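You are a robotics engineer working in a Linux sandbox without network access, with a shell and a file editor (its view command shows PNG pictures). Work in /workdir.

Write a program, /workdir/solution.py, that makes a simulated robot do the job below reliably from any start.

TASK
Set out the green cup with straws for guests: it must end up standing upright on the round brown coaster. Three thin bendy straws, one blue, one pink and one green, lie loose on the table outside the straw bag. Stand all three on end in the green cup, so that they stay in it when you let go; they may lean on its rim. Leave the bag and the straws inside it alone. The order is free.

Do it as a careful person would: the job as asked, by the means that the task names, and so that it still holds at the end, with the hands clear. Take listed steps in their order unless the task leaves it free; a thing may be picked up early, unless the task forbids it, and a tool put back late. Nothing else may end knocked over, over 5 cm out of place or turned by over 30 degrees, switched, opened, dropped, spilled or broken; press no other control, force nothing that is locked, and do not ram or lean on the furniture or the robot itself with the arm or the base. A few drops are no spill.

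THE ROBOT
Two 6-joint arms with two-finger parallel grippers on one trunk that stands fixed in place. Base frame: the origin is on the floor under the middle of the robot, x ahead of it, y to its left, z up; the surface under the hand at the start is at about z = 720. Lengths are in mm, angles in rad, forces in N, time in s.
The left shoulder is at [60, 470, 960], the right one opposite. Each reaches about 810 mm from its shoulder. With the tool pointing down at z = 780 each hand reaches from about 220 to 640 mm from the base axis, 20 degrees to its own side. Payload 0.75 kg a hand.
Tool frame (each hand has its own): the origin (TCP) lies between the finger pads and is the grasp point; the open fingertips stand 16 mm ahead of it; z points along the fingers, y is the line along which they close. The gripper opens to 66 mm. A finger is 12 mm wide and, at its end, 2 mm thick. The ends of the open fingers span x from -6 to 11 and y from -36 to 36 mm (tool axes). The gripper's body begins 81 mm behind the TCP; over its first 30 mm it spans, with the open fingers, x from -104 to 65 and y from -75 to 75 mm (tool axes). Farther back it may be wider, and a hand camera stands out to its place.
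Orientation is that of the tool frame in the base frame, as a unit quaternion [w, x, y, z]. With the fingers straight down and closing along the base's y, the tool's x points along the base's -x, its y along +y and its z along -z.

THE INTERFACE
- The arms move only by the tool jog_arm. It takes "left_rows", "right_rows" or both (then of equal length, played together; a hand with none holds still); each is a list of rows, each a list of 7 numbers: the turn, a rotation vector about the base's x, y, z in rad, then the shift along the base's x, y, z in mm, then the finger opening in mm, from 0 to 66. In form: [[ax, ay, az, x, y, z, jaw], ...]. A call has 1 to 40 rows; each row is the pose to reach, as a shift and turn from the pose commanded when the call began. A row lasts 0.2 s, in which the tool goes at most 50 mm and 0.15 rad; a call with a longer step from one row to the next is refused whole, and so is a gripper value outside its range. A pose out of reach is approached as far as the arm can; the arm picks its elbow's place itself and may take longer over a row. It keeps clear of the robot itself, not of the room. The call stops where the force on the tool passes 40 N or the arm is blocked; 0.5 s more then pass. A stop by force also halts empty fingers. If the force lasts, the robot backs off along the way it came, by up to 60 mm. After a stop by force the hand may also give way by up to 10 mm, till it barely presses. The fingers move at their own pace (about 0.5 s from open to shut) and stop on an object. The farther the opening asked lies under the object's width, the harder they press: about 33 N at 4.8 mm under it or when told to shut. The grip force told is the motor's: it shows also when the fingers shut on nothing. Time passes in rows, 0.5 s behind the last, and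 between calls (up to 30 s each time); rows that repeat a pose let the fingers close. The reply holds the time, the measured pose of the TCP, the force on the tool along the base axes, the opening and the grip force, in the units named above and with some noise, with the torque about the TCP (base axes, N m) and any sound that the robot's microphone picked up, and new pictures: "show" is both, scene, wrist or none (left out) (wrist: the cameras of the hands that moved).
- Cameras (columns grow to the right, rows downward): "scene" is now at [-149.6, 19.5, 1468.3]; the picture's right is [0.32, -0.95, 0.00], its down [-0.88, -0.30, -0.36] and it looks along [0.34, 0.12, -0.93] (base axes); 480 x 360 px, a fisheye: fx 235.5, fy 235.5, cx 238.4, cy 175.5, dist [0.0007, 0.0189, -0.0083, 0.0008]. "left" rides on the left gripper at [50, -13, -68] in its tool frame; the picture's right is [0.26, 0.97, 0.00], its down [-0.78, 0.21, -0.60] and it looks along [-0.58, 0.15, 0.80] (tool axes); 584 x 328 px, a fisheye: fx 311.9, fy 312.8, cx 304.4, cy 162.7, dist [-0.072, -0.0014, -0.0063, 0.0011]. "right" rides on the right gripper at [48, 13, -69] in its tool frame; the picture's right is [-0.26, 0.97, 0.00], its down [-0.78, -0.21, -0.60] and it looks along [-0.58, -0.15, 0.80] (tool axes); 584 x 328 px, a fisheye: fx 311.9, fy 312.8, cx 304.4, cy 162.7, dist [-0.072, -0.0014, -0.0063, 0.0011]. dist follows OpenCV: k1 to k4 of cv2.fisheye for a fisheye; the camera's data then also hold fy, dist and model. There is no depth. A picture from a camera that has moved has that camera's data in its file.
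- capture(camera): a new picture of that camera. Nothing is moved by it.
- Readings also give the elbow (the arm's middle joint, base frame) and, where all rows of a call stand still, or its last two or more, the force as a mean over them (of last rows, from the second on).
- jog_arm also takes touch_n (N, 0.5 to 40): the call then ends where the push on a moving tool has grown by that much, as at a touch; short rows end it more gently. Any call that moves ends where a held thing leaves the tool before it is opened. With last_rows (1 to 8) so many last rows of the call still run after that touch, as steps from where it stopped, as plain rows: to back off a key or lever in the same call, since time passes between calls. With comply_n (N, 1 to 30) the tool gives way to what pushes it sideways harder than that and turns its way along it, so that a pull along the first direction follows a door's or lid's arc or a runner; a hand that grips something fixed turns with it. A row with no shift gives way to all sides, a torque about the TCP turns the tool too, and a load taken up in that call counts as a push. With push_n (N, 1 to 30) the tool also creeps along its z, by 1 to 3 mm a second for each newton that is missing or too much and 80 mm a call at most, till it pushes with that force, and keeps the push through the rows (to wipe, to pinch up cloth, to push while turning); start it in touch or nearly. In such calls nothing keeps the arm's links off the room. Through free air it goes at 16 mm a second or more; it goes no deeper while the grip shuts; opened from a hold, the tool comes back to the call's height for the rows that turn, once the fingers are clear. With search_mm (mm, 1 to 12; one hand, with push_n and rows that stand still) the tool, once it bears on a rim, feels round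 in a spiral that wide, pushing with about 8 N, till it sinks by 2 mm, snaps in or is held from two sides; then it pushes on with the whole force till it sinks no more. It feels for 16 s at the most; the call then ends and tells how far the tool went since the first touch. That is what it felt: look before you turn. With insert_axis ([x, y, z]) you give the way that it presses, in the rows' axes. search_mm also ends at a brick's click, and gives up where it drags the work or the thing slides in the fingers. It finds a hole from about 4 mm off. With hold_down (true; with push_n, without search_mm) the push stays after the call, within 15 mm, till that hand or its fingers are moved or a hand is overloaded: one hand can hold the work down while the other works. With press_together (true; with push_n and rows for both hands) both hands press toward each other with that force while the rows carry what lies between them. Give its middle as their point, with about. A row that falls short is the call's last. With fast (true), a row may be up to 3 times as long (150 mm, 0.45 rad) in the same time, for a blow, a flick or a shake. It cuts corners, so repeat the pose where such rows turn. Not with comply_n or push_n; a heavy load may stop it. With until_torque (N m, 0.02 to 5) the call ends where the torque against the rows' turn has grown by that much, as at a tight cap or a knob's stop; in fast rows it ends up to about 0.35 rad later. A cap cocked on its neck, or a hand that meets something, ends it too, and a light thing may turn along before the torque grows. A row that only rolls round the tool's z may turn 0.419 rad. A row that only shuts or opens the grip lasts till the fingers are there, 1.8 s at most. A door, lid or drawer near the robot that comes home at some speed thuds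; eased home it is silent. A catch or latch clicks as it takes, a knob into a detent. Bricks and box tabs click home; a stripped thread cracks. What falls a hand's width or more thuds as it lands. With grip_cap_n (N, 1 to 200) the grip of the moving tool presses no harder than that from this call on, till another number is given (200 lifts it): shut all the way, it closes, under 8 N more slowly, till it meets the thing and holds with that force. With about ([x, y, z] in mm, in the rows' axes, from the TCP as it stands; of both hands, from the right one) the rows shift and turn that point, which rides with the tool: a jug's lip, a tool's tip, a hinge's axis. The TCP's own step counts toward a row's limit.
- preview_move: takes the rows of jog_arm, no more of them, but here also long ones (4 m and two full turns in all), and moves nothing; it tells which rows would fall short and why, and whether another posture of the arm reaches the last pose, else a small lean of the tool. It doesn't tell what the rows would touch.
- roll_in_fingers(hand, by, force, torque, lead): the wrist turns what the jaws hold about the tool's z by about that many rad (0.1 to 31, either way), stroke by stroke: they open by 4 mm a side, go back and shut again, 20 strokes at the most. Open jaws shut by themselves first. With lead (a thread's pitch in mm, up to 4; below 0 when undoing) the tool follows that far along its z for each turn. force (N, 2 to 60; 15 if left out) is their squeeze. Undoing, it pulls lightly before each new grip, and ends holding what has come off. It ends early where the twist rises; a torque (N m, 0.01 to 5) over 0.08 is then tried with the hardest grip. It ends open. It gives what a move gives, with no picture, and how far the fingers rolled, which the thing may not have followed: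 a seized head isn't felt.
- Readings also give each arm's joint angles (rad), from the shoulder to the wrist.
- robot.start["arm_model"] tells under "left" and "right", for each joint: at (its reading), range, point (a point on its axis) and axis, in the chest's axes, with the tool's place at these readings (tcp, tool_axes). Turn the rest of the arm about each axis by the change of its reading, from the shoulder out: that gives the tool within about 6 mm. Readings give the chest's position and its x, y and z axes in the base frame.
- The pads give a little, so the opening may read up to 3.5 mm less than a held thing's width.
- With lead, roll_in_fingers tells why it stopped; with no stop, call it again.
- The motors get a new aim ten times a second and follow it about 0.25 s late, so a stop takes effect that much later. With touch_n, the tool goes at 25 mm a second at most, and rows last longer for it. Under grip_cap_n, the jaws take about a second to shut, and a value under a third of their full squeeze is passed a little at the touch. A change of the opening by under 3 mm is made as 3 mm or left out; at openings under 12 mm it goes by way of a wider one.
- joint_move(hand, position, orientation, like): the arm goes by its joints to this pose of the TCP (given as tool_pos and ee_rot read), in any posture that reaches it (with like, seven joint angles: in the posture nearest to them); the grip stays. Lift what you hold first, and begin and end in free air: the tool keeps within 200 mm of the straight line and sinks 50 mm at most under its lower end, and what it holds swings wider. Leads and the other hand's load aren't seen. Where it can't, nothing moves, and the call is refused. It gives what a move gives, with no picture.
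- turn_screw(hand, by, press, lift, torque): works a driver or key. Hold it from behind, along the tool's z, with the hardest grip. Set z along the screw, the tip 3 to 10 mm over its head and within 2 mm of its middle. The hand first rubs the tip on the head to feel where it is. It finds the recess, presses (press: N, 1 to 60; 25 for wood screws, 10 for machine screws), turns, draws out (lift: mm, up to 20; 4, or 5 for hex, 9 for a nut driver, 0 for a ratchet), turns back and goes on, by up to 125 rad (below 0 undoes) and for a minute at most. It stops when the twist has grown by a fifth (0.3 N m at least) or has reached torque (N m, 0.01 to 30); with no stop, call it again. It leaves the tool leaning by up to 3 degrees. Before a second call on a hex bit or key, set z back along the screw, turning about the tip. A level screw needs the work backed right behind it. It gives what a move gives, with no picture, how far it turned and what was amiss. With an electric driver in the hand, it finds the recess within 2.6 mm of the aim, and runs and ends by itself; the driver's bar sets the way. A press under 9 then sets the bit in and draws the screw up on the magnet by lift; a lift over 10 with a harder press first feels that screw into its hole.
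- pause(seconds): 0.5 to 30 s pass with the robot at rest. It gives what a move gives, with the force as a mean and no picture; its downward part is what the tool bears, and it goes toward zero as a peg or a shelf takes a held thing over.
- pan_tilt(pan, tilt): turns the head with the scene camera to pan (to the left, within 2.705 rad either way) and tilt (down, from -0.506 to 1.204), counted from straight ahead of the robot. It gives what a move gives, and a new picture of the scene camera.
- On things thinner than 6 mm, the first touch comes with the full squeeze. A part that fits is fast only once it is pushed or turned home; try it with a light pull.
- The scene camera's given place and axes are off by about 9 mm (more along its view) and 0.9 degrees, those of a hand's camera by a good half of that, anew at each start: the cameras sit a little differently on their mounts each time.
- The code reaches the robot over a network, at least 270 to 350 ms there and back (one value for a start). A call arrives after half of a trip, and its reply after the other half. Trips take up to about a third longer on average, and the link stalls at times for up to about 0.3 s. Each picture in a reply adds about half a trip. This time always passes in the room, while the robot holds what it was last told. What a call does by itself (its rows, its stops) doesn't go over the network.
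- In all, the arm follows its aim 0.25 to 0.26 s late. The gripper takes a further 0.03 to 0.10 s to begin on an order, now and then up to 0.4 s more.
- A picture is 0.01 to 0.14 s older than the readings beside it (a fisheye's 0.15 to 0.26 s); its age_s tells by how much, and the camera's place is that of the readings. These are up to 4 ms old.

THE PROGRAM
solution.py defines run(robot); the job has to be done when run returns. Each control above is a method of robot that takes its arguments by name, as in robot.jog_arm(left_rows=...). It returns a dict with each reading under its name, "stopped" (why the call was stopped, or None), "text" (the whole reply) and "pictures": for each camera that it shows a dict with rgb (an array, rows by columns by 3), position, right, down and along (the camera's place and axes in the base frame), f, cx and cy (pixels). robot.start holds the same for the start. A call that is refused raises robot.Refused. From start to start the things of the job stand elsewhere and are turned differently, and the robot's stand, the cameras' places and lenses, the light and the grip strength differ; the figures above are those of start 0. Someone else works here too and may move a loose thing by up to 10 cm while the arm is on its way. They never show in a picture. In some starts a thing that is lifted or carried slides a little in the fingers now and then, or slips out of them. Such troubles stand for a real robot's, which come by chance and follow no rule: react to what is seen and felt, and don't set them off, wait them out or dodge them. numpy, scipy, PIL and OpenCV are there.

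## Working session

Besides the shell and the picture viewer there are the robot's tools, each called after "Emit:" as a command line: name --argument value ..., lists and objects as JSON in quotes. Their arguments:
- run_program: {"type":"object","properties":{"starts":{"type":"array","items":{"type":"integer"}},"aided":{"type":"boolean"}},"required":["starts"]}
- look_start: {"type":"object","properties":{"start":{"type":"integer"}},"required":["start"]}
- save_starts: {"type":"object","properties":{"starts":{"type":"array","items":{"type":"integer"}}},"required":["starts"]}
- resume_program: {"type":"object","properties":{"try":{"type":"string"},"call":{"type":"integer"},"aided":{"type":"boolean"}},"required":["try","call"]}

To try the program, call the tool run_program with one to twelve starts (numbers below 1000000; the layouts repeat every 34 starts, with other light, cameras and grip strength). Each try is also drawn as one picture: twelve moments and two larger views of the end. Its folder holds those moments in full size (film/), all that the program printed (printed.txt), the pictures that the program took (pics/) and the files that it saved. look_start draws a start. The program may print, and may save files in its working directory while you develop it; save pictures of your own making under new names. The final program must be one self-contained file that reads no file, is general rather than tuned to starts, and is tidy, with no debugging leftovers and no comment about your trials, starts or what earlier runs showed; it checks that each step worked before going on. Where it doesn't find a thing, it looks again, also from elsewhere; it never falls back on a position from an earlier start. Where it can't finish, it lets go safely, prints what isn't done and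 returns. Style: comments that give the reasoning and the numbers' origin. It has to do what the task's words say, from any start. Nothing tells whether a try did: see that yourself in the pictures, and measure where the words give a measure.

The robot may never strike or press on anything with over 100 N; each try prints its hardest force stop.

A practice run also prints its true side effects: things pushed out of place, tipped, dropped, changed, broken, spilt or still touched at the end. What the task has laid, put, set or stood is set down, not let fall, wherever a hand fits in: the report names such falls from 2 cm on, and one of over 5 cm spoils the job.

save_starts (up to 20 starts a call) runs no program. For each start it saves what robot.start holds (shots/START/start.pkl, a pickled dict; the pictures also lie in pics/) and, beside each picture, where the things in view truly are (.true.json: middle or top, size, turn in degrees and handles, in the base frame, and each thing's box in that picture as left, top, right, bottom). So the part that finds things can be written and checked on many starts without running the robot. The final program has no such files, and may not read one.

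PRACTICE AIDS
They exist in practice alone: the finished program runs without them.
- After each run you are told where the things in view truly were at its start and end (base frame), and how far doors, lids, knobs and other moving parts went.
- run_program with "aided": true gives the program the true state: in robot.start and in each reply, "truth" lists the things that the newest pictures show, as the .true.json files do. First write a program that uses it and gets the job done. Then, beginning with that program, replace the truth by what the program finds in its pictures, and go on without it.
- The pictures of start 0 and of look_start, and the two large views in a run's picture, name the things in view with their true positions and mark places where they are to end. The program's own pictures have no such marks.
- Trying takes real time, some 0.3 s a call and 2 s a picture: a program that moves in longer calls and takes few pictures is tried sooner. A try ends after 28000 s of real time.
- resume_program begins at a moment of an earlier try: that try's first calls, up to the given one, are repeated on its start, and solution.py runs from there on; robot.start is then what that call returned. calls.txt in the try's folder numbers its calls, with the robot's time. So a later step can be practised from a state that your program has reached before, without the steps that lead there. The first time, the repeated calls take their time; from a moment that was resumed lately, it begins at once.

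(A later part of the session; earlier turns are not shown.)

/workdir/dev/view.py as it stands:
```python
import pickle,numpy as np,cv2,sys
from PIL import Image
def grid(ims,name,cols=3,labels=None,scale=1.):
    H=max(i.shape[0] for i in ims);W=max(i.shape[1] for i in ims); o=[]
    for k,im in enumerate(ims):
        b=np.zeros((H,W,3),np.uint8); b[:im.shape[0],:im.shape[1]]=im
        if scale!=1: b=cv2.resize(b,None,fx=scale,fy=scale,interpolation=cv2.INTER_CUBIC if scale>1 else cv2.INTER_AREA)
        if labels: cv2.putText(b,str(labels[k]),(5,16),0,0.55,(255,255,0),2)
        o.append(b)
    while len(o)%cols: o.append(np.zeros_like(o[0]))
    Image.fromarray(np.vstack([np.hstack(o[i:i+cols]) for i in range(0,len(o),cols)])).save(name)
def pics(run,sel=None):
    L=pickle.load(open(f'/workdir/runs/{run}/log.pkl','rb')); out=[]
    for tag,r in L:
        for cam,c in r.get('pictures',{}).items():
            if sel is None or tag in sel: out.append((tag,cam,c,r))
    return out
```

```bash
cd /workdir/dev; cat p6_job.py; cat e10.py; cat devwrap.py; cat mk.sh
```

```text
# ---------------------------------------------------------------------------------------------
# The job

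# Poses of the left hand (the right one's are mirrored): x, y, z, then yaw, pitch and roll in
# degrees. The survey turns every joint well both ways, with the fingers far above the cup.
PARK = (300, 430, 1030, 0, 0, 0)
SURVEY = ((330, 200, 1000, -35, 0, 0), (300, 200, 960, -85, -15, 0), (430, 130, 950, -150, -5, 0),
          (520, 280, 960, -115, 10, 20), (360, 100, 920, -110, -20, 20), (420, 120, 960, 160, -60, 0))
CUP_JAW, STRAW_JAW = 30.0, 20.0      # openings that leave a finger 7 mm or more of room
CUP_GRIP, STRAW_GRIP = 20.0, 10.0    # N: far more than the weights need, yet gentle on plastic
CARRY = 24.0                         # the cup passes over straws and coaster, and cannot fall far
OFF_CENTRE = COASTER_RADIUS - CUP_RADIUS + 2  # beyond this the cup's foot overhangs the coaster


class Job:
    def __init__(self, robot):
        self.robot = robot
        self.hands = [Hand(robot, side) for side in SIDES]
        self.head_error = np.zeros(3), np.eye(3)
        # Where things were last seen; self.seen names those seen since the last inspection began.
        self.cup = self.coaster = self.figure = None
        self.lying, self.standing, self.glasses, self.seen = {}, {}, [], set()
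        self.tried = Counter()  # ways of gripping already used, so that a retry takes another

    # -- Moving and looking

    def other(self, hand):
        return self.hands[1 - self.hands.index(hand)]

    def obstacles(self, but=None):
        """All that stands or lies about, but for the thing that is to be gripped."""
        parts = [DECK] + [vessel(g * (1, 1, 0) + TABLE * UP, GLASS_RADIUS, GLASS_HEIGHT)
                          for g in self.glasses]
        if self.cup is not None and but != "cup":
            parts.append(vessel(self.cup, CUP_RADIUS, CUP_HEIGHT))
        for colour, ends in {**self.lying, **self.standing}.items():
            if colour != but:
                parts.append(balls(np.linspace(*ends, 20), STRAW_RADIUS + 1))
        return np.vstack(parts)

    def travel(self, hand, pose):
        """Bring a hand to a pose through free air; tells whether there was a way."""
        obstacles = np.vstack([self.obstacles(), arm_balls(self.other(hand))])
        goal = hand.reach(pose)
        if goal is None or clearance(pose, hand.jaw, obstacles, hand.straw) < 3:
            return False
        if np.abs(goal - hand.joints).max() > 0.04:
            path = route(hand, goal, obstacles)
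            if path is None:
                return False
            hand.follow(path)
        return True

    def visit(self, hand, entry):
        """Travel to PARK or to a pose of the SURVEY."""
        x, y, z, yaw, pitch, roll = entry
        s = OUTWARD[hand.side]
        axes = tool_axes(*np.radians([s * yaw, pitch, s * roll]))
        return self.travel(hand, (np.array([x, s * y, z], float), axes))

    def park(self, *hands):
        for hand in hands:
            if not self.visit(hand, PARK):
                raise Setback(f"the {hand.side} hand finds no way back")

    def head_view(self):
        picture = self.robot.capture(camera="scene")["pictures"]["scene"]
        (origin, axes), (shift, twist) = stated_place(picture), self.head_error
        return View("scene", picture, origin + shift, twist @ axes)

    def watch(self, hand, point, slopes=(35, 50), swings=(0, 20, -20, 40, -40), avoid=None):
        """A view of a point between the open fingers, from the side of the hand's shoulder.

        With avoid, the view is at least 40 degrees off that direction. None if there is no way.
        """
        obstacles = np.vstack([self.obstacles(), arm_balls(self.other(hand))])
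        camera_tilt = math.acos(hand.mount[1][2, 2])
        for swing, slope, distance in product(swings, slopes, (370, 430, 310, 500)):
            yaw, slope = bearing(hand, point) + math.radians(swing) * OUTWARD[hand.side], math.radians(slope)
            if avoid is not None and abs(math.sin(yaw - avoid)) < 0.64:
                continue
            axes = tool_axes(yaw, math.pi / 2 - slope - camera_tilt)
            sight = math.cos(slope) * heading(yaw) - math.sin(slope) * UP
            pose = point - distance * sight - axes @ (hand.mount[0] * (1, 0, 1)), axes
            if clearance(pose, OPEN, obstacles) > 40 and self.travel(hand, pose):
                return hand.look()
        return None

    def note(self, view):
        """Take over whatever a view shows; returns the names of those things."""
        names = set()
        found = view.find_round("coaster")
        if found:
            self.coaster = found[0]
            names.add("coaster")
        found = view.find_round("cup")
        if found and self.coaster is not None and math.dist(found[0], self.coaster) < COASTER_RADIUS:
            found = view.find_round("cup", TABLE + COASTER_HEIGHT)
        if found:
            if self.cup is not None and math.dist(found[0], self.cup) > 20:
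                self.figure = None
            self.cup = found[0]
            names.add("cup")
            figure = view.find_figure(self.cup) if view.fine else None
            self.figure = self.figure if figure is None else figure
        for colour in STRAWS:
            found = view.find_lying(colour, 12) if colour not in self.standing else None
            if found:
                self.lying[colour] = view.whole_straw(found, self.lying.get(colour))
                names.add(colour)
        self.seen |= names
        return names

    def survey(self):
        """Views of the whole table: from the head, from each hand in turn, from the head again."""
        self.park(*self.hands)
        views = [self.head_view()]
        for hand in self.hands:
            views += [hand.look() for entry in SURVEY if self.visit(hand, entry)]
            self.park(hand)
        return views + [self.head_view()]

    def prepare(self):
        self.robot.pan_tilt(pan=0.0, tilt=0.9)  # the middle of the picture on the middle of the table
        views = self.survey()
        self.head_error, fewest = calibrate(self.hands, views)
        if fewest < 8:
            raise Setback("too little was seen to calibrate the arms")
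        self.glasses = find_glasses(views)
        for view in views:
            self.note(view)
        self.glasses = [g for g in self.glasses
                        if self.cup is None or math.dist(g[:2], self.cup[:2]) > 2 * GLASS_RADIUS]

    # -- The cup

    def cup_plan(self, hand, cup, goal, obstacles):
        """The best way for a hand to take the cup to goal: (cost, key, grip, swing)."""
        # Unseen, the figure is on the side that faces away from the robot.
        figure = math.atan2(cup[1], cup[0]) if self.figure is None else self.figure
        grips = []
        for degrees, flip, pitch in product(range(0, 360, 15), (1, -1), range(-50, 51, 10)):
            azimuth, key = math.radians(degrees), ("cup", hand.side, degrees // 45)
            grip = rim_pinch(cup, azimuth, flip, math.radians(pitch))
            price = cost(hand, [grip, shifted(grip, 45 * UP)], CUP_JAW, obstacles)
            crowded = max(0, 0.85 - np.abs(wrap(azimuth - figure - ORNAMENTS)).min())
            grips.append((price + 7 * crowded + (pitch / 35) ** 2 + self.tried[key], key, grip))
        best = (math.inf, None, None, None)
        for price, key, grip in sorted(grips, key=lambda g: g[0]):
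            if price >= best[0]:
                break
            extra, swing = self.cup_swing(hand, grip, cup, goal, obstacles)
            if price + extra < best[0]:
                best = (price + extra, key, grip, swing)
        return best

    @staticmethod
    def cup_swing(hand, grip, cup, goal, obstacles):
        """By how much the held cup is best turned on its way to goal: (cost, swing)."""
        options = []
        for swing in np.radians(range(-120, 121, 15)):
            end = carried(grip, cup, goal, swing)
            price = cost(hand, [end, shifted(end, 45 * UP)], CUP_JAW, obstacles)
            options.append((price + 0.3 * abs(swing), swing, end))
        for price, swing, end in sorted(options, key=lambda o: o[0]):
            if price < math.inf and hand.line(shifted(grip, CARRY * UP), shifted(end, CARRY * UP)):
                return price, swing
        return math.inf, None

    def choose_for_cup(self):
        """(hand, key, grip, swing, goal): to the coaster, or else to where the other hand takes over."""
        obstacles, top = self.obstacles("cup"), self.coaster + COASTER_HEIGHT * UP
        plans = [(*self.cup_plan(hand, self.cup, top, obstacles), hand) for hand in self.hands]
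        price, key, grip, swing, hand = min(plans, key=lambda p: p[0])
        if price < 6:
            return hand, key, grip, swing, top
        giver = min(self.hands, key=lambda h: math.dist(shoulder(h.side), self.cup))
        things = np.vstack([obstacles, balls(self.coaster, COASTER_RADIUS)])
        # Both arms reach best near the middle line, about 430 mm ahead.
        spots = [np.array([x, y, TABLE]) for x, y in product(range(300, 601, 20), range(-120, 121, 20))]
        for spot in sorted(spots, key=lambda s: math.hypot(s[0] - 430, 2 * s[1])):
            room = (np.linalg.norm(things[:, :2] - spot[:2], axis=1) - things[:, 3]).min()
            if room > CUP_RADIUS + 20 and math.dist(spot, self.cup) > 50:
                relay = self.cup_plan(giver, self.cup, spot, obstacles)
                if relay[0] < price - 1:
                    return (giver, *relay[1:], spot)
                break
        if price == math.inf:
            raise Setback("no hand can take the cup to the coaster")
        return hand, key, grip, swing, top

    def grip_cup(self):
        """Pinch the cup's wall after a close look; returns (hand, swing, goal)."""
        for _ in range(4):
            hand, key, grip, swing, goal = self.choose_for_cup()
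            self.park(self.other(hand))
            if not any(self.travel(hand, shifted(backed_off(grip, back), 40 * UP)) for back in (70, 35, 0)):
                self.tried[key] += 3
                continue
            cup, figure = self.cup, self.figure
            if "cup" not in self.note(hand.look()):
                self.tried[key] += 1
                raise Setback("the cup is not seen under the hand")
            same_figure = self.figure is None or (figure is not None and abs(wrap(self.figure - figure)) < 0.3)
            if math.dist(cup, self.cup) < 20 and same_figure:
                break
        else:
            raise Setback("the hand did not get above the cup")
        self.tried[key] += 0.5
        grip = shifted(grip, self.cup - cup)
        hand.set_jaw(CUP_JAW)
        hand.slide(shifted(grip, 45 * UP), shifted(grip, 34 * UP))
        hand.feel(grip)
        self.robot.note("at rim", (hand.pose[0] - grip[0]) @ grip[1])
        hand.set_jaw(0, CUP_GRIP)
        return hand, swing, goal

    def move_cup(self):
        hand, swing, goal = self.grip_cup()
        helper, grip, cup = self.other(hand), hand.pose, self.cup
        end = carried(grip, cup, goal, swing)
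        hand.slide(shifted(grip, CARRY * UP), step=6)
        self.cup, self.figure = goal + CARRY * UP, None if self.figure is None else self.figure + swing
        hand.slide(shifted(end, CARRY * UP), step=10)
        view = self.watch(helper, goal + 40 * UP)
        held = view.find_round("cup", goal[2] + CARRY)
        coaster = view.find_round("coaster")
        self.robot.note("held", held and held[0], coaster and coaster[0], goal, hand.pose[0] - end[0])
        if held and coaster and goal[2] > TABLE:
            end = shifted(hand.pose, (coaster[0] - held[0]) * (1, 1, 0) + (end[0] - hand.pose[0]) * UP)
        hand.slide(shifted(end, CARRY * UP), shifted(end, 12 * UP), step=4, within=2)
        left = hand.feel(shifted(end, -6 * UP), pressing=True)
        self.robot.note("set down", left, hand.pose[0] - end[0])
        hand.set_jaw(CUP_JAW)
        self.cup = goal
        hand.slide(shifted(hand.pose, 50 * UP), step=8, within=8)
        hand.set_jaw(OPEN)

    # -- The straws

    def insertion_plans(self, hand, straw, obstacles):
        """Directions in which the straw may be made to lean, with their costs, best first."""
        plans = []
        for swing in np.radians(range(-75, 76, 15)):
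            direction = bearing(hand, self.cup) + swing
            over, _, down = insertion(straw, self.cup, direction)
            price = cost(hand, [over, down, backed_off(down, 50)], STRAW_JAW, obstacles)
            # Toward the middle, the hand would stand in the way of the one that watches.
            plans.append((price + 0.3 * abs(swing) + 1.5 * max(0, swing * OUTWARD[hand.side]), direction))
        return sorted(p for p in plans if p[0] < math.inf)

    def choose_for_straw(self, colour):
        """(hand, key, which end, way of pinching): the easiest pinch that also stands the straw up."""
        obstacles, options = self.obstacles(colour), []
        for hand, order, flip, pitch, inset in product(self.hands, (1, -1), (1, -1), (0, 15, 30), (25, 50)):
            ends, key, pinches = self.lying[colour][::order], (colour, hand.side, order, flip), []
            for roll in (0, 7, -7, 14, -14, 21, -21):
                way = (inset, flip, math.radians(pitch), math.radians(roll))
                grip = straw_pinch(ends, *way)
                price = cost(hand, [grip, backed_off(grip, 60)], STRAW_JAW, obstacles)
                pinches.append((price + abs(roll) / 6 + (pitch / 35) ** 2 + inset / 40, way))
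            price, way = min(pinches)
            if price < math.inf:
                plans = self.insertion_plans(hand, in_tool(straw_pinch(ends, *way), ends), obstacles)
                if plans:
                    options.append((price + plans[0][0] + self.tried[key], hand, key, order, way))
        if not options:
            raise Setback(f"no hand can take the {colour} straw")
        return min(options, key=lambda o: o[0])[1:]

    def grip_straw(self, colour):
        """Pinch a lying straw after a close look; returns the hand that holds it."""
        for _ in range(4):
            hand, key, order, way = self.choose_for_straw(colour)
            ends = self.lying[colour][::order]
            self.park(self.other(hand))
            if not any(self.travel(hand, backed_off(straw_pinch(ends, *way), back)) for back in (90, 120, 60)):
                self.tried[key] += 3
                continue
            if colour not in self.note(hand.look()):
                del self.lying[colour]
                self.tried[key] += 1
                raise Setback(f"the {colour} straw is not seen under the hand")
            former, ends = ends, min(self.lying[colour], self.lying[colour][::-1], key=lambda e: math.dist(e[0], ends[0]))
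            if np.abs(ends - former).max() < 20:
                break
        else:
            raise Setback(f"the hand did not get above the {colour} straw")
        self.tried[key] += 1
        grip = straw_pinch(ends, *way)
        self.robot.note("pinch", colour, hand.side, np.round(way, 2), ends - former)
        hand.set_jaw(STRAW_JAW)
        hand.feel(backed_off(grip, 35), 8)
        hand.feel(backed_off(grip, 12))
        left = hand.feel(backed_off(grip, -6), pressing=True)
        hand.set_jaw(STRAW_JAW)
        self.robot.note('eased', (hand.pose[0] - grip[0]) @ grip[1])
        self.robot.note("touch", left, (hand.pose[0] - grip[0]) @ grip[1])
        hand.set_jaw(4, 16)
        self.robot.note("width", hand.width, hand.force)
        hand.straw = in_tool(grip, ends)
        del self.lying[colour]
        hand.slide(backed_off(grip, 40), step=6, within=6)
        self.robot.note("width lifted", hand.width, hand.force)
        if hand.force < 1:
            raise Setback(f"the fingers missed the {colour} straw")
        return hand

    def stand_straw(self, colour):
        hand = self.grip_straw(colour)
        for _, direction in self.insertion_plans(hand, hand.straw, self.obstacles()):
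            if self.travel(hand, insertion(hand.straw, self.cup, direction)[0]):
                break
        else:
            raise Setback("no way leads over the cup")
        view = self.watch(self.other(hand), self.cup + CUP_HEIGHT * UP, avoid=direction)
        self.note(view)
        self.lying.pop(colour, None)
        tcp, axes = hand.pose
        for streak in view.streaks(colour):
            rays, eye = streak.ends @ view.axes.T @ axes, (view.origin - tcp) @ axes
            ends = eye - rays * (eye[1] / rays[:, 1:2])
            self.robot.note("held straw", ends, hand.straw[[0, -1]], streak.beyond)
        _, rim, down = insertion(hand.straw, self.cup, direction)
        hand.slide(insertion(hand.straw, self.cup, direction)[0], rim, down, step=8)
        self.other(hand).look()
        hand.set_jaw(STRAW_JAW + 6)
        self.standing[colour] = hand.straw[[-1, 0]] @ down[1].T + down[0]
        hand.straw = None
        hand.slide(backed_off(down, 50), step=8, within=8)
        hand.set_jaw(OPEN)
        self.other(hand).look()


def run(robot):
    job = Job(robot)
    job.prepare()
    for step in [job.move_cup] + [lambda c=c: job.stand_straw(c) for c in STRAWS]:
        try:
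            step()
        except Setback as setback:
            print(setback)
            for hand in job.hands:
                hand.straw = None
                hand.set_jaw(OPEN)
    for hand in job.hands:
        job.note(job.watch(hand, job.cup + CUP_HEIGHT * UP))
        robot.note("end", job.cup, job.coaster)
    job.park(*job.hands)
def state(robot,mid):
    T=robot.capture(camera='scene')['truth']; T=T['things'] if isinstance(T,dict) else T
    T=[t for t in T if t['name']=='short bendy straw']
    if not T: return None
    t=min(T,key=lambda t:math.dist(t['centre'][:2],mid[:2]))
    return t if math.dist(t['centre'][:2],mid[:2])<40 else None
def run(robot):
    job = Job(robot); job.prepare(); job.insertion_plans=lambda *a:[(0,0)]
    def jaw(hand,a):
        hand.jaw=float(a); r=robot.jog_arm(**{hand.side+'_rows':[[0,0,0,0,0,0,hand.jaw]]*2}); hand._read(r)
        return f'{hand.width}/{hand.force}'+('S' if r['stopped'] else '')
    for mode,colour in enumerate(STRAWS):
      try:
        hand, key, order, way = job.choose_for_straw(colour)
        ends = job.lying[colour][::order]
        job.park(job.other(hand))
        job.travel(hand, backed_off(straw_pinch(ends, *way), 90)); job.note(hand.look())
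        ends = min(job.lying[colour], job.lying[colour][::-1], key=lambda e: math.dist(e[0], ends[0]))
        grip = straw_pinch(ends, *way); hand.feel(backed_off(grip, 35), 8)
        o=[mode,hand.side]; z=lambda:'%.1f'%(hand.pose[0]-grip[0])[2]
        for rep in range(5):
            jaw(hand,0); jaw(hand,20); w=hand.width
            hand.feel(backed_off(grip, 12)); hand.feel(backed_off(grip, -4), pressing=True); o.append(f'\n   {w} z{z()}:{hand.width}')
            hand.lead=np.clip(hand.lead,-PLAY,PLAY)
            hand.feel(shifted(hand.pose,(1,1.5,2)[mode]*UP)); o.append(f'z{z()}:{hand.width}')
            o.append(jaw(hand,6)); rest=hand.pose
            hand.feel(shifted(rest,6*UP),1); hand.feel(shifted(rest,20*UP)); o.append(f'up {hand.width}/{hand.force}')
            s=state(robot,ends.mean(0)); o.append('?' if s is None else f"Z{s['centre'][2]:.0f} t{s['tilt']}")
            if s and s['centre'][2]<722.6: o.append('CRUSHED'); break
            if s and s['centre'][2]>724: hand.feel(shifted(rest,8*UP)); hand.feel(shifted(rest,2*UP))
            jaw(hand,20); hand.feel(backed_off(grip, 35), 8)
        print(*o)
        jaw(hand,20); hand.slide(backed_off(grip,60),within=10); hand.set_jaw(OPEN)
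      except Setback as e: print(e)


# ---- development logging (not part of the final file)
import pickle as _pickle
class _Rec:
    def __init__(s,robot): s._r=robot; s.start=robot.start; s.Refused=robot.Refused; s.log=[('start',{},robot.start)]; s.truth=robot.start.get('truth')
    def __getattr__(s,n):
        f=getattr(s._r,n)
        def g(**k):
            r=f(**k); s.log.append((n,k,r))
            if r.get('truth'): s.truth=r['truth']
            return r
        return g
    def note(s,*a):
        s.log.append(('note',a,{}))
        with np.printoptions(precision=1,suppress=True,linewidth=250): print(len(s.log),*[round(x,1) if isinstance(x,float) else str(x).replace(chr(10),'') for x in a])
_run=run
def run(robot):
    rec=_Rec(robot)
    try: _run(rec)
    finally: _pickle.dump(rec.log,open('log.pkl','wb'))
#!/bin/sh
cd /workdir/dev && cat p1_head.py p2_view.py p3_hand.py p4_cal.py p5_plan.py p6_job.py > core.py && cat core.py devwrap.py > ../solution.py
```

```bash
cd /workdir/dev; cat p2_view.py p4_cal.py
```

```text
# ---------------------------------------------------------------------------------------------
# Pictures

def sample(image, pixels):
    """Bilinear values of a one-channel image; 0 outside it."""
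    return map_coordinates(image, [pixels[..., 1], pixels[..., 0]], order=1)


def edge_near(image, pixels, normals, reach):
    """Shift each pixel along its normal onto the dark-to-bright edge, to a part of a pixel."""
    steps = np.arange(-reach, reach + 0.1, 0.25)
    profile = sample(image, pixels[:, None] + steps[None, :, None] * normals[:, None])
    weight = np.maximum(np.diff(profile, axis=1), 0) ** 2
    return pixels + normals * (weight @ (steps[1:] - 0.125) / (weight.sum(1) + 1e-6))[:, None]


def cylinder_miss(origin, rays, foot, radius, height):
    """By how much each ray passes outside an upright cylinder, and how far away that is."""
    sink = np.minimum(rays[:, 2], -1e-3)
    near, far = (foot[2] + height - origin[2]) / sink, (foot[2] - origin[2]) / sink
    offset, flat = origin[:2] - foot[:2], rays[:, :2]
    way = np.clip(-(flat @ offset) / ((flat**2).sum(1) + 1e-9), near, far)
    return np.linalg.norm(offset + flat * way[:, None], axis=1) - radius, way


def on_level(origin, rays, z):
    """Where rays meet the level z; rays that do not sink land very far away."""
    return origin + rays * ((z - origin[2]) / np.minimum(rays[..., 2], -1e-3))[..., None]


def stated_place(picture):
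    """A camera's place and axes as the robot states them, with the rounding taken out."""
    u, _, vt = np.linalg.svd(np.stack([picture["right"], picture["down"], picture["along"]], 1))
    return np.array(picture["position"], float), u @ vt


def in_work_area(p):
    """The part of the table that the hands can reach, with a rim to spare."""
    return 100 < p[0] < 850 and abs(p[1]) < 600


class Streak:
    """A straight stripe in a picture: its two end rays, and what lies just beyond each end."""

    def __init__(self, ends, beyond, width):
        self.ends, self.beyond, self.width = ends, beyond, width
        self.normal = unit(np.cross(ends[0], ends[1]))


class View:
    """One picture, taken from a known place, with its colours told against the white table."""

    def __init__(self, camera, picture, origin, axes, joints=None):
        self.camera, self.joints, self.origin, self.axes = camera, joints, origin, axes
        self.focal = np.array([picture["f"], picture.get("fy", picture["f"])], float)
        self.centre = np.array([picture["cx"], picture["cy"]], float)
        self.dist = np.array(picture.get("dist", np.zeros(4)), float)
        self.fine = camera != "scene"  # from the head, a straw is hardly two pixels wide
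        rgb = cv2.GaussianBlur(np.asarray(picture["rgb"], np.float32), (0, 0), 0.8)
        self.size = np.array(rgb.shape[1::-1])
        self.rgb = rgb / self._table_colour(rgb)
        self.level = self.rgb.mean(2)
        # Logarithms make the colour independent of shade; the 0.05 tames grain in the dark.
        red, green, blue = np.moveaxis(np.log(self.rgb + 0.05), 2, 0)
        u, v = (red - blue) / math.sqrt(2), (2 * green - red - blue) / math.sqrt(6)
        self.hue, self.strength = np.degrees(np.arctan2(v, u)), np.hypot(u, v)
        self.bare = ((self.strength < 0.16) & (self.level > 0.42)).astype(np.float32)
        self.black = ((self.strength < 0.2) & (self.level < 0.36)).astype(np.float32)

    def _table_colour(self, rgb):
        """The table is the brightest large thing where the work area is expected."""
        x, y = np.meshgrid(np.arange(200.0, 800, 8), np.arange(-400.0, 400, 8))
        pixels = self.project(np.stack([x.ravel(), y.ravel(), np.full(x.size, TABLE)], 1))
        pixels = np.unique(pixels[self.contains(pixels)].astype(int), axis=0)
        colours = rgb[pixels[:, 1], pixels[:, 0]] if len(pixels) > 300 else rgb.reshape(-1, 3)
        blue = colours[:, 2]  # the channel in which the wooden wall is dark
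        return np.maximum(np.median(colours[blue >= np.percentile(blue, 70)], axis=0), 20)

    def _bend(self, angle):
        return 1 + sum(k * angle ** (2 * i + 2) for i, k in enumerate(self.dist))

    def project_local(self, v):
        """Pixels of points given in the camera's axes (OpenCV's fisheye model)."""
        off_axis = np.linalg.norm(v[..., :2], axis=-1, keepdims=True) + 1e-9
        angle = np.minimum(np.arctan2(off_axis, v[..., 2:]), 1.5)
        return self.centre + self.focal * angle * self._bend(angle) * v[..., :2] / off_axis

    def project(self, points):
        return self.project_local((points - self.origin) @ self.axes)

    def rays(self, pixels):
        """Unit rays of pixels in the camera's axes."""
        v = (pixels - self.centre) / self.focal
        angle = bent = np.linalg.norm(v, axis=-1, keepdims=True) + 1e-9
        for _ in range(8):
            angle = bent / self._bend(angle)
        return np.concatenate([np.sin(angle) * v / bent, np.cos(angle)], axis=-1)

    def contains(self, pixels, border=2):
        return np.all((pixels >= border) & (pixels < self.size - 1 - border), axis=-1)

    def coloured(self, name, hue_range, strength):
        off_hue = np.abs((self.hue - HUE[name] + 180) % 360 - 180)
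        return ((off_hue < hue_range) & (self.strength > strength)).astype(np.uint8)

    @staticmethod
    def patches(mask, least):
        """Connected patches of a mask, largest first, as masks."""
        count, labels, stats, _ = cv2.connectedComponentsWithStats(mask)
        order = sorted(range(1, count), key=lambda k: -stats[k, cv2.CC_STAT_AREA])
        return [labels == k for k in order[:12] if stats[k, cv2.CC_STAT_AREA] >= least]

    def _outline(self, patch):
        """Rays along a patch's edge, only where it borders on bare table and so is not hidden."""
        contours = cv2.findContours(patch.astype(np.uint8), cv2.RETR_EXTERNAL,
                                    cv2.CHAIN_APPROX_NONE)[0]
        ring = max(contours, key=len)[:, 0].astype(float)
        along = np.roll(ring, -3, axis=0) - np.roll(ring, 3, axis=0) + 1e-6
        normals = unit(np.stack([-along[:, 1], along[:, 0]], 1))
        reach = 4.0 if self.fine else 3.0
        free = (sample(self.bare, ring + reach * normals) > 0.9) & self.contains(ring, 6)
        return self.rays(edge_near(self.rgb[..., 2], ring[free], normals[free], reach))

    def find_round(self, name, base=TABLE, slack=2.5):
        """The coaster or the upright cup: (middle of its foot, rays of its outline) or None.

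        The thing's known shape is slid over the table until it fits a patch of its colour; that
        rejects the stain, the sponge and the bottle, and copes with a part being hidden.
        """
        radius, height = SHAPE[name]
        mask = self.coloured(name, 14, 0.27) if name == "coaster" else self.coloured(name, 24, 0.25)
        best, best_score = None, 0.0
        for patch in self.patches(mask, 200 if self.fine else 60):
            inside = np.argwhere(patch)[:, ::-1].astype(float)
            area, inside = len(inside), self.rays(inside[::max(1, len(inside) // 60)]) @ self.axes.T
            guess = on_level(self.origin, unit(inside.mean(0)), base + height / 2)
            pixel = np.linalg.norm(guess - self.origin) / self.focal[0]
            if not in_work_area(guess) or not 500 < area * pixel**2 < 20000:
                continue
            outline = self._outline(patch)
            if len(outline) * pixel < 90:  # under a third of the way round fixes no place
                continue
            edge = outline @ self.axes.T

            def miss(xy, rays):
                return cylinder_miss(self.origin, rays, (*xy, base), radius, height)[0]

            def misfit(xy):
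                return (np.minimum(np.abs(miss(xy, edge[::3])), 10).mean()
                        + np.clip(miss(xy, inside), 0, 10).mean())

            start = min((guess[:2] + d for d in product(range(-48, 49, 8), repeat=2)), key=misfit)
            xy = least_squares(miss, start, args=(edge,), loss="cauchy", f_scale=slack / 2).x
            fits = np.abs(miss(xy, edge)) < max(slack, pixel)
            score = fits.sum() * pixel
            if fits.mean() > 0.6 and (miss(xy, inside) < 6).mean() > 0.9 and score > best_score:
                best, best_score = (np.array([*xy, base]), outline[fits]), score
        return best

    def streaks(self, colour):
        """Straight stripes of a straw's colour, largest first; pieces in one line are joined."""
        tint = self.strength * np.cos(np.radians(self.hue - HUE[colour]))
        # Taking away whatever is wider than a straw removes the bluish floor and shadows.
        kernel = np.ones((45, 45) if self.fine else (7, 7), np.uint8)
        thin = cv2.morphologyEx(np.maximum(tint, 0), cv2.MORPH_TOPHAT, kernel)
        least = 0.17 if self.fine else 0.085
        mask = self.coloured(colour, 22, least) & (thin > least) & (self.level > 0.14)
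        pieces = [np.argwhere(p)[:, ::-1] for p in self.patches(mask, 25 if self.fine else 10)]
        found = []
        while pieces:
            pixels = pieces.pop(0)
            rays = self.rays(pixels)
            _, spread, (middle, along, normal) = np.linalg.svd(rays, full_matrices=False)
            if spread[1] < 2.5 * spread[2]:
                continue
            width = math.sqrt(12 / len(rays)) * spread[2]  # of an evenly filled stripe
            in_line = [np.abs(self.rays(p) @ normal).mean() < 0.8 * width for p in pieces]
            pixels = np.vstack([pixels] + [p for p, yes in zip(pieces, in_line) if yes])
            pieces = [p for p, yes in zip(pieces, in_line) if not yes]
            found.append(self._streak(pixels, tint, width))
        return found

    def _streak(self, pixels, tint, width):
        rays = self.rays(pixels)
        weight = np.sqrt(tint[pixels[:, 1], pixels[:, 0]])[:, None]
        middle, along, _ = np.linalg.svd(rays * weight, full_matrices=False)[2]
        middle = middle * np.sign(middle[2])
        angles = np.arctan2(rays @ along, rays @ middle)
        ends, beyond = [], []
        for limit, way in ((angles.min(), -1), (angles.max(), 1)):
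            # The true end lies where the colour has faded to half, whatever the blur.
            steps = limit + way * np.arange(-10, 8.1, 0.25) / self.focal[0]
            line = np.outer(np.cos(steps), middle) + np.outer(np.sin(steps), along)
            trace = self.project_local(line)
            profile = sample(tint * self.level, trace)
            strong = np.nonzero(profile[:49] >= 0.5 * np.median(profile[:24]))[0]
            ends.append(line[strong[-1] if len(strong) else 40])
            past = trace[52:]
            if not self.contains(past).all() or sample(self.black, past).mean() > 0.3:
                beyond.append("hidden")
            else:
                beyond.append("table" if sample(self.bare, past).mean() > 0.7 else "thing")
        return Streak(np.array(ends), beyond, width)

    def find_lying(self, colour, slack=8.0):
        """A straw on the table: (visible ends, which of them are true ends, streak) or None."""
        for streak in self.streaks(colour):
            ends = on_level(self.origin, streak.ends @ self.axes.T, TABLE + STRAW_RADIUS)
            length = np.linalg.norm(ends[1] - ends[0])
            width = streak.width * np.linalg.norm(ends - self.origin, axis=1).mean()
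            true = [b == "table" for b in streak.beyond]
            shortest = STRAW_LENGTH - slack if all(true) else 40
            if (in_work_area(ends.mean(0)) and shortest < length < STRAW_LENGTH + slack
                    and 3 < width < (14 if self.fine else 20)):
                return ends, true, streak
        return None

    def whole_straw(self, found, former=None):
        """Both ends of a lying straw that may be partly hidden, counted from its surest end."""
        ends, true, _ = found
        along = unit(ends[1] - ends[0])
        middle = ends.mean(0)
        if any(true):
            k = min((k for k in (0, 1) if true[k]), key=lambda k: math.dist(ends[k], self.origin))
            middle = ends[k] + (0.5 - k) * STRAW_LENGTH * along
        elif former is not None:
            room = max(0, STRAW_LENGTH - math.dist(*ends)) / 2
            middle += np.clip((former.mean(0) - middle) @ along, -room, room) * along
        return middle + np.outer((-0.5, 0.5), STRAW_LENGTH * along)

    def find_figure(self, cup):
        """The direction in which the purple figure sticks out of the cup, or None."""
        for patch in self.patches(self.coloured("figure", 22, 0.2) & (self.level > 0.2), 25):
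            ray = unit(self.rays(np.argwhere(patch)[:, ::-1]).mean(0)) @ self.axes.T
            out = on_level(self.origin, ray, cup[2] + FIGURE_HEIGHT) - cup
            if abs(math.hypot(*out[:2]) - FIGURE_REACH) < 16:
                return math.atan2(out[1], out[0])
        return None



# ---------------------------------------------------------------------------------------------
# Calibration. The joints read up to 6 degrees wrong and the cameras sit a few mm off, while a
# straw is 6 mm thick. Both errors are fixed for a start, so one survey of the table finds them.

def fingertip_corners(hand, views):
    """The corners of the open fingertips: their places in the tool frame and their pixels."""
    # The fingers are the only thing that stays dark in all of a hand's pictures.
    image = np.percentile([v.level for v in views], 80, axis=0).astype(np.float32)
    contrast = np.log(image + 0.12)
    shifts = np.array(list(product(range(-36, 37), repeat=2)), float)[:, None]
    places, pixels = [], []
    for outline, y in ((NEAR_FINGER, -OPEN / 2), (FAR_FINGER, OPEN / 2)):
        points = np.insert(outline, 1, y * OUTWARD[hand.side], axis=1)
        corners = views[0].project_local((points - hand.mount[0]) @ hand.mount[1])
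        dots, normals = [], []
        for a, b in zip(corners, corners[1:]):
            normal = unit((b - a)[::-1] * (-1, 1))
            dots += list(np.linspace(a, b, 16)[2:-2])
            normals += 12 * [normal * np.sign(normal @ (a + b - corners[0] - corners[3]))]
        dots, normals = np.array(dots), np.array(normals)
        rise = (sample(contrast, dots + shifts + 2 * normals)
                - sample(contrast, dots + shifts - 2 * normals))
        dots += shifts[np.clip(rise, -0.3, 0.5).mean(1).argmax()]
        edges = edge_near(image, dots, normals, 5).reshape(3, 12, 2).astype(np.float32)
        lines = [cv2.fitLine(edge, cv2.DIST_L1, 0, 0.01, 0.01).ravel() for edge in edges]
        for a, b, point in zip(lines, lines[1:], points[1:]):
            way = np.linalg.lstsq(np.c_[a[:2], -b[:2]], b[2:] - a[2:], rcond=None)[0][0]
            pixels.append(a[2:] + way * a[:2])
            places.append(point)
    return np.array(places), np.array(pixels)


class Sighting:
    """A thing seen in one view before calibration, when lengths may be a sixth off."""

    def __init__(self, view, name):
        self.view, self.name = view, name
        self.found = view.find_round(name, slack=4) if name in SHAPE else view.find_lying(name, 30)

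    def place(self):
        """The thing's x, y and heading by this view alone."""
        if self.name in SHAPE:
            return np.array([*self.found[0][:2], 0.0])
        a, b = self.view.whole_straw(self.found)
        return np.array([*(a + b)[:2] / 2, math.atan2(*(b - a)[1::-1])])

    def misfit(self, origin, axes, place):
        """In pixels, weighted by how sharply each feature is found."""
        if self.name in SHAPE:
            rays = self.found[1][np.linspace(0, len(self.found[1]) - 1, 16).astype(int)] @ axes.T
            miss, way = cylinder_miss(origin, rays, (*place[:2], TABLE), *SHAPE[self.name])
            return 0.5 * miss / way * self.view.focal[0]
        _, true, streak = self.found
        ends = on_level(origin, streak.ends @ axes.T, TABLE + STRAW_RADIUS)
        scale = self.view.focal[0] / np.linalg.norm(ends - origin, axis=1)
        along, across = rot_z(place[2])[:2, :2].T @ (ends[:, :2] - place[:2]).T
        too_far = along - STRAW_LENGTH / 2 * np.sign(along - along[::-1])
        return np.r_[1.5 * across * scale, 0.7 * (too_far * scale)[true]]


def calibrate(hands, views):
    """Make all views agree on where things are; returns the correction of the head's camera.

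    The unknowns are each arm's joint offsets and camera mount, the head camera's place and the
    things' places. The things' known sizes set the scale, the fingertips tie camera to fingers.
    """
    sightings = [Sighting(view, name) for view in views for name in (*SHAPE, *STRAWS)]
    # A thing that the head's first and last view show at different places has been moved.
    names = []
    for name in {s.name: None for s in sightings if s.found}:
        by_head = [s.place()[:2] for s in sightings if s.name == name and s.found and not s.view.fine]
        if not by_head or (len(by_head) > 1 and math.dist(by_head[0], by_head[-1]) < 10):
            names.append(name)
    sightings = [s for s in sightings if s.found and s.name in names]
    places = np.array([next(s for s in sightings if s.name == n).place() for n in names])
    own = [[v for v in views if v.camera == hand.side] for hand in hands]
    corners = [fingertip_corners(hand, seen) for hand, seen in zip(hands, own)]
    mounts = [hand.mount for hand in hands]
    heads = [(v, v.origin, v.axes) for v in views if not v.fine]
    # How far off each unknown may be, after the robot's description.
    spread = np.array(2 * (6 * [0.05] + 3 * [4] + 3 * [0.006]) + 3 * [6] + 3 * [0.01]
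                      + len(names) * [50, 50, 0.3])

    def adopt(x):
        for hand, seen, mount, part in zip(hands, own, mounts, x[:24].reshape(2, 12)):
            hand.offsets, hand.mount = part[:6], (mount[0] + part[6:9], mount[1] @ turn(part[9:]))
            for view in seen:
                view.origin, view.axes = hand.camera_place(view.joints)
        for view, origin, axes in heads:
            view.origin, view.axes = origin + x[24:27], turn(x[27:30]) @ axes
        moved = places + x[30:].reshape(-1, 3)
        return [s.misfit(s.view.origin, s.view.axes, moved[names.index(s.name)]) for s in sightings]

    def misfit(x):
        parts = adopt(x) + [0.7 * x / spread]
        for hand, seen, (points, pixels) in zip(hands, own, corners):
            local = (points - hand.mount[0]) @ hand.mount[1]
            parts.append(0.7 * (seen[0].project_local(local) - pixels).ravel())
            # The offsets turn the tool by degrees but shift it by no more than some mm.
            q = seen[0].joints
            parts.append((forward(hand.side, q + hand.offsets)[0] - forward(hand.side, q)[0]) / 8)
        return np.concatenate(parts)

    x = np.zeros(len(spread))
    for loss, scale in (("soft_l1", 2), ("cauchy", 1), ("soft_l1", 1)):
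        x = least_squares(misfit, x, loss=loss, f_scale=scale, x_scale=spread, max_nfev=15).x
        if loss == "cauchy":  # what still does not fit was taken for something that it is not
            sightings = [s for s, miss in zip(sightings, adopt(x)) if np.abs(miss).mean() < 2.5]
    adopt(x)
    fewest = min(sum(s.view.camera == hand.side for s in sightings) for hand in hands)
    return (x[24:27], turn(x[27:30])), fewest


def find_glasses(views):
    """Middles of the clear tumblers, told by the thin dark ring that their rims draw."""
    grid = np.stack(np.meshgrid(np.arange(200.0, 860, 2), np.arange(-600.0, 600, 2),
                                [TABLE + GLASS_HEIGHT], indexing="ij"), -1)[:, :, 0]
    ring = np.zeros((43, 43), np.float32)  # drawn in sixteenths of the grid's 2 mm cells
    cv2.circle(ring, (21 * 16, 21 * 16), int(GLASS_RADIUS * 8), 1.0, shift=4)
    score = np.zeros(grid.shape[:2])
    for view in (v for v in views if v.fine):
        thin = cv2.morphologyEx(np.log(view.level + 0.05), cv2.MORPH_BLACKHAT, np.ones((7, 7)))
        thin *= (view.strength < 0.25) & (cv2.dilate(view.level, np.ones((5, 5))) > 0.42)
        lines = cv2.dilate(sample(np.minimum(thin / 0.12, 1), view.project(grid)), np.ones((2, 2)))
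        score = np.maximum(score, cv2.filter2D(lines, -1, ring / ring.sum()))
    glasses = []
    while score.max() > 0.86:  # other clutter does not close the ring that far
        glasses.append(grid[np.unravel_index(score.argmax(), score.shape)])
        score[np.linalg.norm(grid - glasses[-1], axis=2) < 2 * GLASS_RADIUS] = 0
    return glasses
```

```bash
cd /workdir/dev; cat p5_plan.py; cat lib.py; cat t_plan.py; cat ../runs/021_start2/printed.txt ../runs/021_start6/printed.txt
```

```text
# ---------------------------------------------------------------------------------------------
# Keeping clear, and choosing how to grip. Obstacles are balls: rows of x, y, z and a radius.

def balls(points, radius):
    return np.c_[np.reshape(points, (-1, 3)), np.full(np.size(points) // 3, radius)]


def vessel(foot, radius, height):
    """Balls for a cup or glass: small ones round the rim, a large one for body and ornaments."""
    rim = [foot + radius * heading(a) + (height - 5) * UP for a in np.arange(18) * math.pi / 9]
    return np.vstack([balls(rim, 6), balls(foot + 0.44 * height * UP, 0.56 * height)])


# The robot's own deck overhangs the table: its edge is at x = 170, from z = 800 to 833.
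DECK = np.vstack([balls(list(product([165], range(-610, 611, 15), [805, 828])), 5),
                  balls(list(product([40, 110], range(-600, 601, 50), [793])), 40)])
# Boxes (low and high corner) round the half of a hand that lies toward the tool's +y. The first
# three are the finger and move with it; then the rail, the two cameras and the wrist.
HAND_BOXES = np.array([[[-3, 0, 4], [10, 4, 16]], [[-8, 0, -20], [18, 12, 4]],
                       [[-22, 0, -81], [28, 27, -20]], [[-25, 0, -115], [25, 75, -81]],
                       [[25, 0, -98], [70, 32, -60]], [[-104, 0, -160], [-25, 28, -100]],
                       [[-35, 0, -230], [35, 35, -115]]], float)


def hand_boxes(jaw):
    boxes = HAND_BOXES.copy()
    boxes[:3, :, 1] += jaw / 2
    return boxes[:, 0], boxes[:, 1]


def clearance(pose, jaw, obstacles, straw=None):
    """Least distance from a hand and the straw it holds to the obstacles, and of its body to the
    table, which only the fingers are meant to come near."""
    (tcp, axes), (low, high) = pose, hand_boxes(jaw)
    local = (obstacles[:, :3] - tcp) @ axes
    mirrored = np.c_[local[:, 0], np.abs(local[:, 1]), local[:, 2]][:, None]
    outside = np.maximum(np.maximum(low - mirrored, mirrored - high), 0)
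    gaps = np.sqrt((outside**2).sum(2).min(1))
    up = axes[2] * (1, -np.sign(axes[2, 1]), 1)
    height = tcp[2] + np.minimum(low[3:] * up, high[3:] * up).sum(1).min()
    if straw is not None:
        gaps = np.minimum(gaps, np.linalg.norm(local[:, None] - straw, axis=2).min(1) - STRAW_RADIUS)
        height = min(height, tcp[2] + (straw @ axes[2]).min())
    return min((gaps - obstacles[:, 3]).min(), height - TABLE)


def arm_balls(hand):
    """An arm as an obstacle for the other one."""
    tcp, axes, elbow, wrist = forward(hand.side, hand.joints)
    parts = np.array([[0, 25, 0], [0, -25, 0], [0, 50, -90], [0, -50, -90], [45, 0, -80],
                      [-70, 0, -130], [0, 0, -150]])
    return balls([*(tcp + parts @ axes.T), *np.linspace(wrist, elbow, 6)], 50)


def route(hand, goal, obstacles):
    """A path to the joint angles goal that keeps clear, if need be by way of higher places."""
    def room(q):
        tcp, axes = forward(hand.side, q)[:2]
        return min(clearance((tcp, axes), hand.jaw, obstacles, hand.straw), tcp[2] - TABLE - 16)

    def detours(q):
        """The pose itself, then ever higher: straight up, or swung up about the shoulder."""
        above = [hand.reach(shifted(forward(hand.side, q), h * UP)) for h in (70, 150, 240)]
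        swung = [q - (0, a, 0, 0, 0, 0) for a in (0.25, 0.5, 0.8)]
        return [q] + [p for pair in zip(above, swung) for p in pair if p is not None]

    start = hand.joints
    at_start, at_goal = room(start), room(goal)

    def clear(a, b):
        # 35 mm cover the arm's cutting corners; close to its ends a path may be as tight as they.
        for q in np.linspace(a, b, 3 + int(np.abs(b - a).max() / 0.04)):
            if room(q) < min(35, at_start - 3 + 30 * np.abs(q - start).max(),
                             at_goal - 3 + 30 * np.abs(q - goal).max()):
                return False
        return True

    outs = [q for q in detours(start) if clear(start, q)]
    ins = [q for q in detours(goal) if clear(q, goal)]
    for i, k in sorted(product(range(len(outs)), range(len(ins))), key=sum):
        if clear(outs[i], ins[k]):
            return [outs[i], ins[k], goal]
    return None


def cost(hand, poses, jaw, obstacles):
    """How awkward it is to take these poses: infinite if one is out of reach or collides."""
    path = [hand.reach(pose) for pose in poses]
    if any(q is None for q in path):
        return math.inf
    room = min(clearance(pose, jaw, obstacles) for pose in poses)
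    if room < 3:
        return math.inf
    # A nearly straight elbow or wrist follows less exactly; a wrist near its stop cannot correct.
    strain = max(5 * max(0, 1 - q[2]) + 4 * max(0, 0.6 - q[4]) + 2 * max(0, abs(q[5]) - 2.5)
                 + 2 * max(0, abs(q[3]) - 2) + 4 * max(0, q[1] - 0.95) for q in path)
    return strain + 3 * max(0, 1 - room / 30) ** 2


def bearing(hand, point):
    """The direction from a hand's shoulder to a point."""
    return math.atan2(*(point - shoulder(hand.side))[1::-1])


def rim_pinch(cup, azimuth, flip, pitch):
    """The pose that pinches the cup's wall: the cup is wider than the gripper opens."""
    axes, tangent = tool_axes(azimuth + flip * math.pi / 2, pitch), heading(azimuth + math.pi / 2)
    corners = np.insert(np.vstack([NEAR_FINGER[:3], [-9.0, -17.0]]), 1, 0, axis=1)
    edge = np.linspace(corners[:-1], corners[1:], 20).reshape(-1, 3) @ axes.T
    # A slanting finger lies across the round wall: it goes in less deep, and what goes in is
    # centred on the wall, so that the flat pads hold the cup at three places.
    rim = edge[:, 2].min() + 24 - 11 * abs(pitch)
    across = edge[edge[:, 2] < rim] @ tangent
    inner = math.sqrt((CUP_RADIUS - CUP_WALL) ** 2 - min(np.ptp(across) / 2, 25) ** 2)
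    return (cup + (CUP_RADIUS + inner) / 2 * heading(azimuth) + (CUP_HEIGHT - rim) * UP
            - (across.min() + across.max()) / 2 * tangent), axes


def carried(pose, cup, goal, swing):
    """The pose of the hand that holds the cup, once the cup is at goal and turned by swing."""
    return goal + rot_z(swing) @ (pose[0] - cup), rot_z(swing) @ pose[1]


def straw_pinch(ends, inset, flip, pitch, roll):
    """The pose that pinches a lying straw inset mm from its first end, the fingertips on the table.

    The fingers slant toward the long part by pitch, which spares the wrist that much of the
    quarter turn that stands the straw up. Roll leans the hand sideways, away from an obstacle.
    """
    along = unit(ends[1] - ends[0])
    yaw = math.atan2(flip * along[1], flip * along[0])
    axes = turn(roll * along) @ tool_axes(yaw, flip * pitch)
    corners = np.insert(NEAR_FINGER[1:3], 1, 0, axis=1) @ axes.T
    tcp = ends[0] + inset * along - corners.mean(0)
    tcp[2] = TABLE - corners[:, 2].min()
    return tcp, axes


def straw_upright(straw, tip, direction, lean):
    """The pose that puts the held straw's tip there, its top leaning away in that direction."""
    along = unit(straw[-1] - straw[0])
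    ahead = unit(UP - along[2] * along)  # the tool's z, made square to the straw
    down = -math.cos(lean) * UP - math.sin(lean) * heading(direction)
    away = math.cos(lean) * heading(direction) - math.sin(lean) * UP
    axes = np.c_[down, away, np.cross(down, away)] @ np.array([along, ahead, np.cross(along, ahead)])
    return tip - axes @ straw[-1], axes


def in_tool(pose, ends):
    """Points along a straw in the frame of the hand that holds it; the last is the tip."""
    return (np.linspace(*ends, 12) - pose[0]) @ pose[1]


def insertion(straw, cup, direction):
    """Poses with the tip over the cup, at its rim, and just over its floor.

    Leaning by 24 degrees with the tip 20 mm to the near side, the straw passes the rim 24 mm to
    the far side: clear of both walls, and with little left to sink until it rests on the rim.
    """
    tips = ((0, CUP_HEIGHT + 40), (0, CUP_HEIGHT), (-20, CUP_FLOOR + 4))
    return [straw_upright(straw, cup + way * heading(direction) + height * UP, direction,
                          math.radians(24)) for way, height in tips]

import pickle,json,sys,glob,time
from view import grid
exec(open('/workdir/dev/p1_head.py').read()); exec(open('/workdir/dev/p2_view.py').read())
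np.set_printoptions(linewidth=200,suppress=True,precision=2)
def load(run): return pickle.load(open(f'/workdir/runs/{run}/log.pkl','rb'))
def truth(start):
    th={}
    for c in ['scene','left','right']:
        for t in json.load(open(f'/workdir/shots/{start%34}/pics/000_{c}.true.json'))['things']:
            th[(t['name'],tuple(t.get('centre',t.get('top'))))]=t
    T={'straws':[]}
    for (n,c),t in th.items():
        if n=='coaster': T['coaster']=np.array(c)
        if n=='green straw cup':
            a=np.radians(t['yaw']); T['cup']=np.array(c[:2])+rot_z(a)[:2,:2]@[1.0,-7.9]; T['cupyaw']=t['yaw']
        if n=='short bendy straw':
            a=np.radians(t['yaw']); T['straws'].append((np.array(c),heading(a)))
    return T
def given(c):
    u,_,vt=np.linalg.svd(np.stack([c['right'],c['down'],c['along']],1)); return np.array(c['position'],float),u@vt
def qR(q): return Rotation.from_quat([q[1],q[2],q[3],q[0]]).as_matrix()
def rd(r,side): return np.delete(np.array(r[side+'_joint angles'],float),2)
def calls(run,a,b):
    L=load(run)
    for i,(n,k,r) in list(enumerate(L))[a:b]:
        if n=='note': print(i,'note',k[0]); continue
        if n!='jog_arm': print(i,n,k); continue
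        s='left' if 'left_rows' in k else 'right'; rows=k[s+'_rows']
        print(i,s[0],len(rows),np.round(rows[-1][3:],1),{x:k[x] for x in k if 'rows' not in x},'->',r['t'],r[s+'_tool_pos'],'F',r[s+'_contact_force'],'w',r[s+'_width'],r[s+'_grasp_force'],r['stopped'] or '',*[l for l in r['text'].split('\n') if 'sound' in l or 'heard' in l])
def shots(run,idx,name='../m0.png',cols=3,scale=.8):
    L=load(run); ims=[];lab=[]
    for i in idx:
        for cam,c in L[i][2].get('pictures',{}).items(): ims.append(c['rgb']); lab.append(f'{i} {cam}')
    grid(ims,name,cols,lab,scale)
exec(open('/workdir/dev/lib.py').read()); exec(open('/workdir/dev/core.py').read())
class R:
    def note(s,*a): pass
def mkjob(s):
    r=R(); r.start=pickle.load(open(f'/workdir/shots/{s}/start.pkl','rb')); j=Job(r); T=truth(s)
    j.cup=np.r_[T['cup'],720.]; j.coaster=np.r_[T['coaster'][:2],720.]; j.figure=math.radians(T['cupyaw']+82)
    j.lying={c:np.array([m-98.5*u,m+98.5*u]) for c,(m,u) in zip(STRAWS,T['straws'])}
    for c in ['scene','left','right']:
        for t in json.load(open(f'/workdir/shots/{s}/pics/000_{c}.true.json'))['things']:
            if t['name']=='tumbler': j.glasses.append(np.array(t['centre'],float))
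    return j
if __name__=='__main__':
  for s in map(int,sys.argv[1:]):
    j=mkjob(s); t=time.time()
    hand,key,grip,swing,goal=j.choose_for_cup()
    o=f"{s} {key[1]} az{key[2]} tilt {math.degrees(math.acos(-grip[1][2,2])):.0f} sw {math.degrees(swing):.0f} {'RELAY'+str(goal) if goal[2]==720 else ''} {time.time()-t:.1f}s |"
    j.cup=j.coaster+6*UP
    for c in STRAWS:
        try:
            hand,key,order,way=j.choose_for_straw(c); ends=j.lying.pop(c)[::order]; st=in_tool(straw_pinch(ends,*way),ends)
            p,d=j.insertion_plans(hand,st,j.obstacles())[0]
            o+=f" {hand.side[0]} in{way[0]} f{way[1]} p{math.degrees(way[2]):.0f} r{math.degrees(way[3]):.0f} c{p:.1f} sw{math.degrees(d-bearing(hand,j.cup)):.0f} |"
            f=j.cup+4*UP-36*heading(d); j.standing[c]=np.array([f,f+197*(.8*UP+.6*heading(d))])
        except Setback as e: o+=f' {e} |'
    print(o,f'{time.time()-t:.1f}s',flush=True)
0 left 
   20.0 z1.5:20.9 z1.7:20.3 6.1/0.0 up 6.7/0.0 Z722 t18 CRUSHED
1 left 
   20.0 z1.5:18.8 z2.0:20.3 5.8/0.1 up 5.8/0.0 Z722 t16 CRUSHED
2 right 
   20.0 z-0.1:20.3 z-0.5:20.0 6.1/0.5 up 6.1/0.3 Z742 t1 
   20.0 z-0.4:19.1 z-0.1:20.0 6.1/0.7 up 6.1/0.5 Z742 t1 
   20.0 z-0.5:19.4 z-0.5:19.7 6.1/0.5 up 6.1/0.0 Z744 t1 
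   20.0 z-0.4:20.3 z0.2:20.0 6.1/0.7 up 6.1/0.7 Z742 t0 
   20.0 z-0.4:19.7 z-0.4:20.0 6.1/0.8 up 6.1/0.4 Z742 t1
0 left 
   20.0 z1.7:20.0 z1.7:19.8 6.1/0.9 up 6.0/0.7 Z735 t2 
   20.0 z1.3:19.8 z2.0:20.0 6.2/0.7 up 6.2/0.6 Z740 t5 
   20.0 z1.1:19.5 z1.6:19.9 6.1/0.7 up 6.1/0.8 Z737 t13 
   20.0 z1.9:20.2 z1.9:20.2 6.0/0.0 up 6.1/0.1 Z722 t12 CRUSHED
1 right 
   20.0 z1.4:20.5 z2.8:20.0 6.2/0.5 up 6.2/0.7 Z734 t3 
   20.0 z1.5:21.4 z1.5:20.4 7.0/0.8 up 5.5/0.0 Z722 t25 CRUSHED
2 right 
   20.0 z1.3:19.2 z1.9:20.0 5.6/0.1 up 5.6/0.2 Z722 t0 CRUSHED
```

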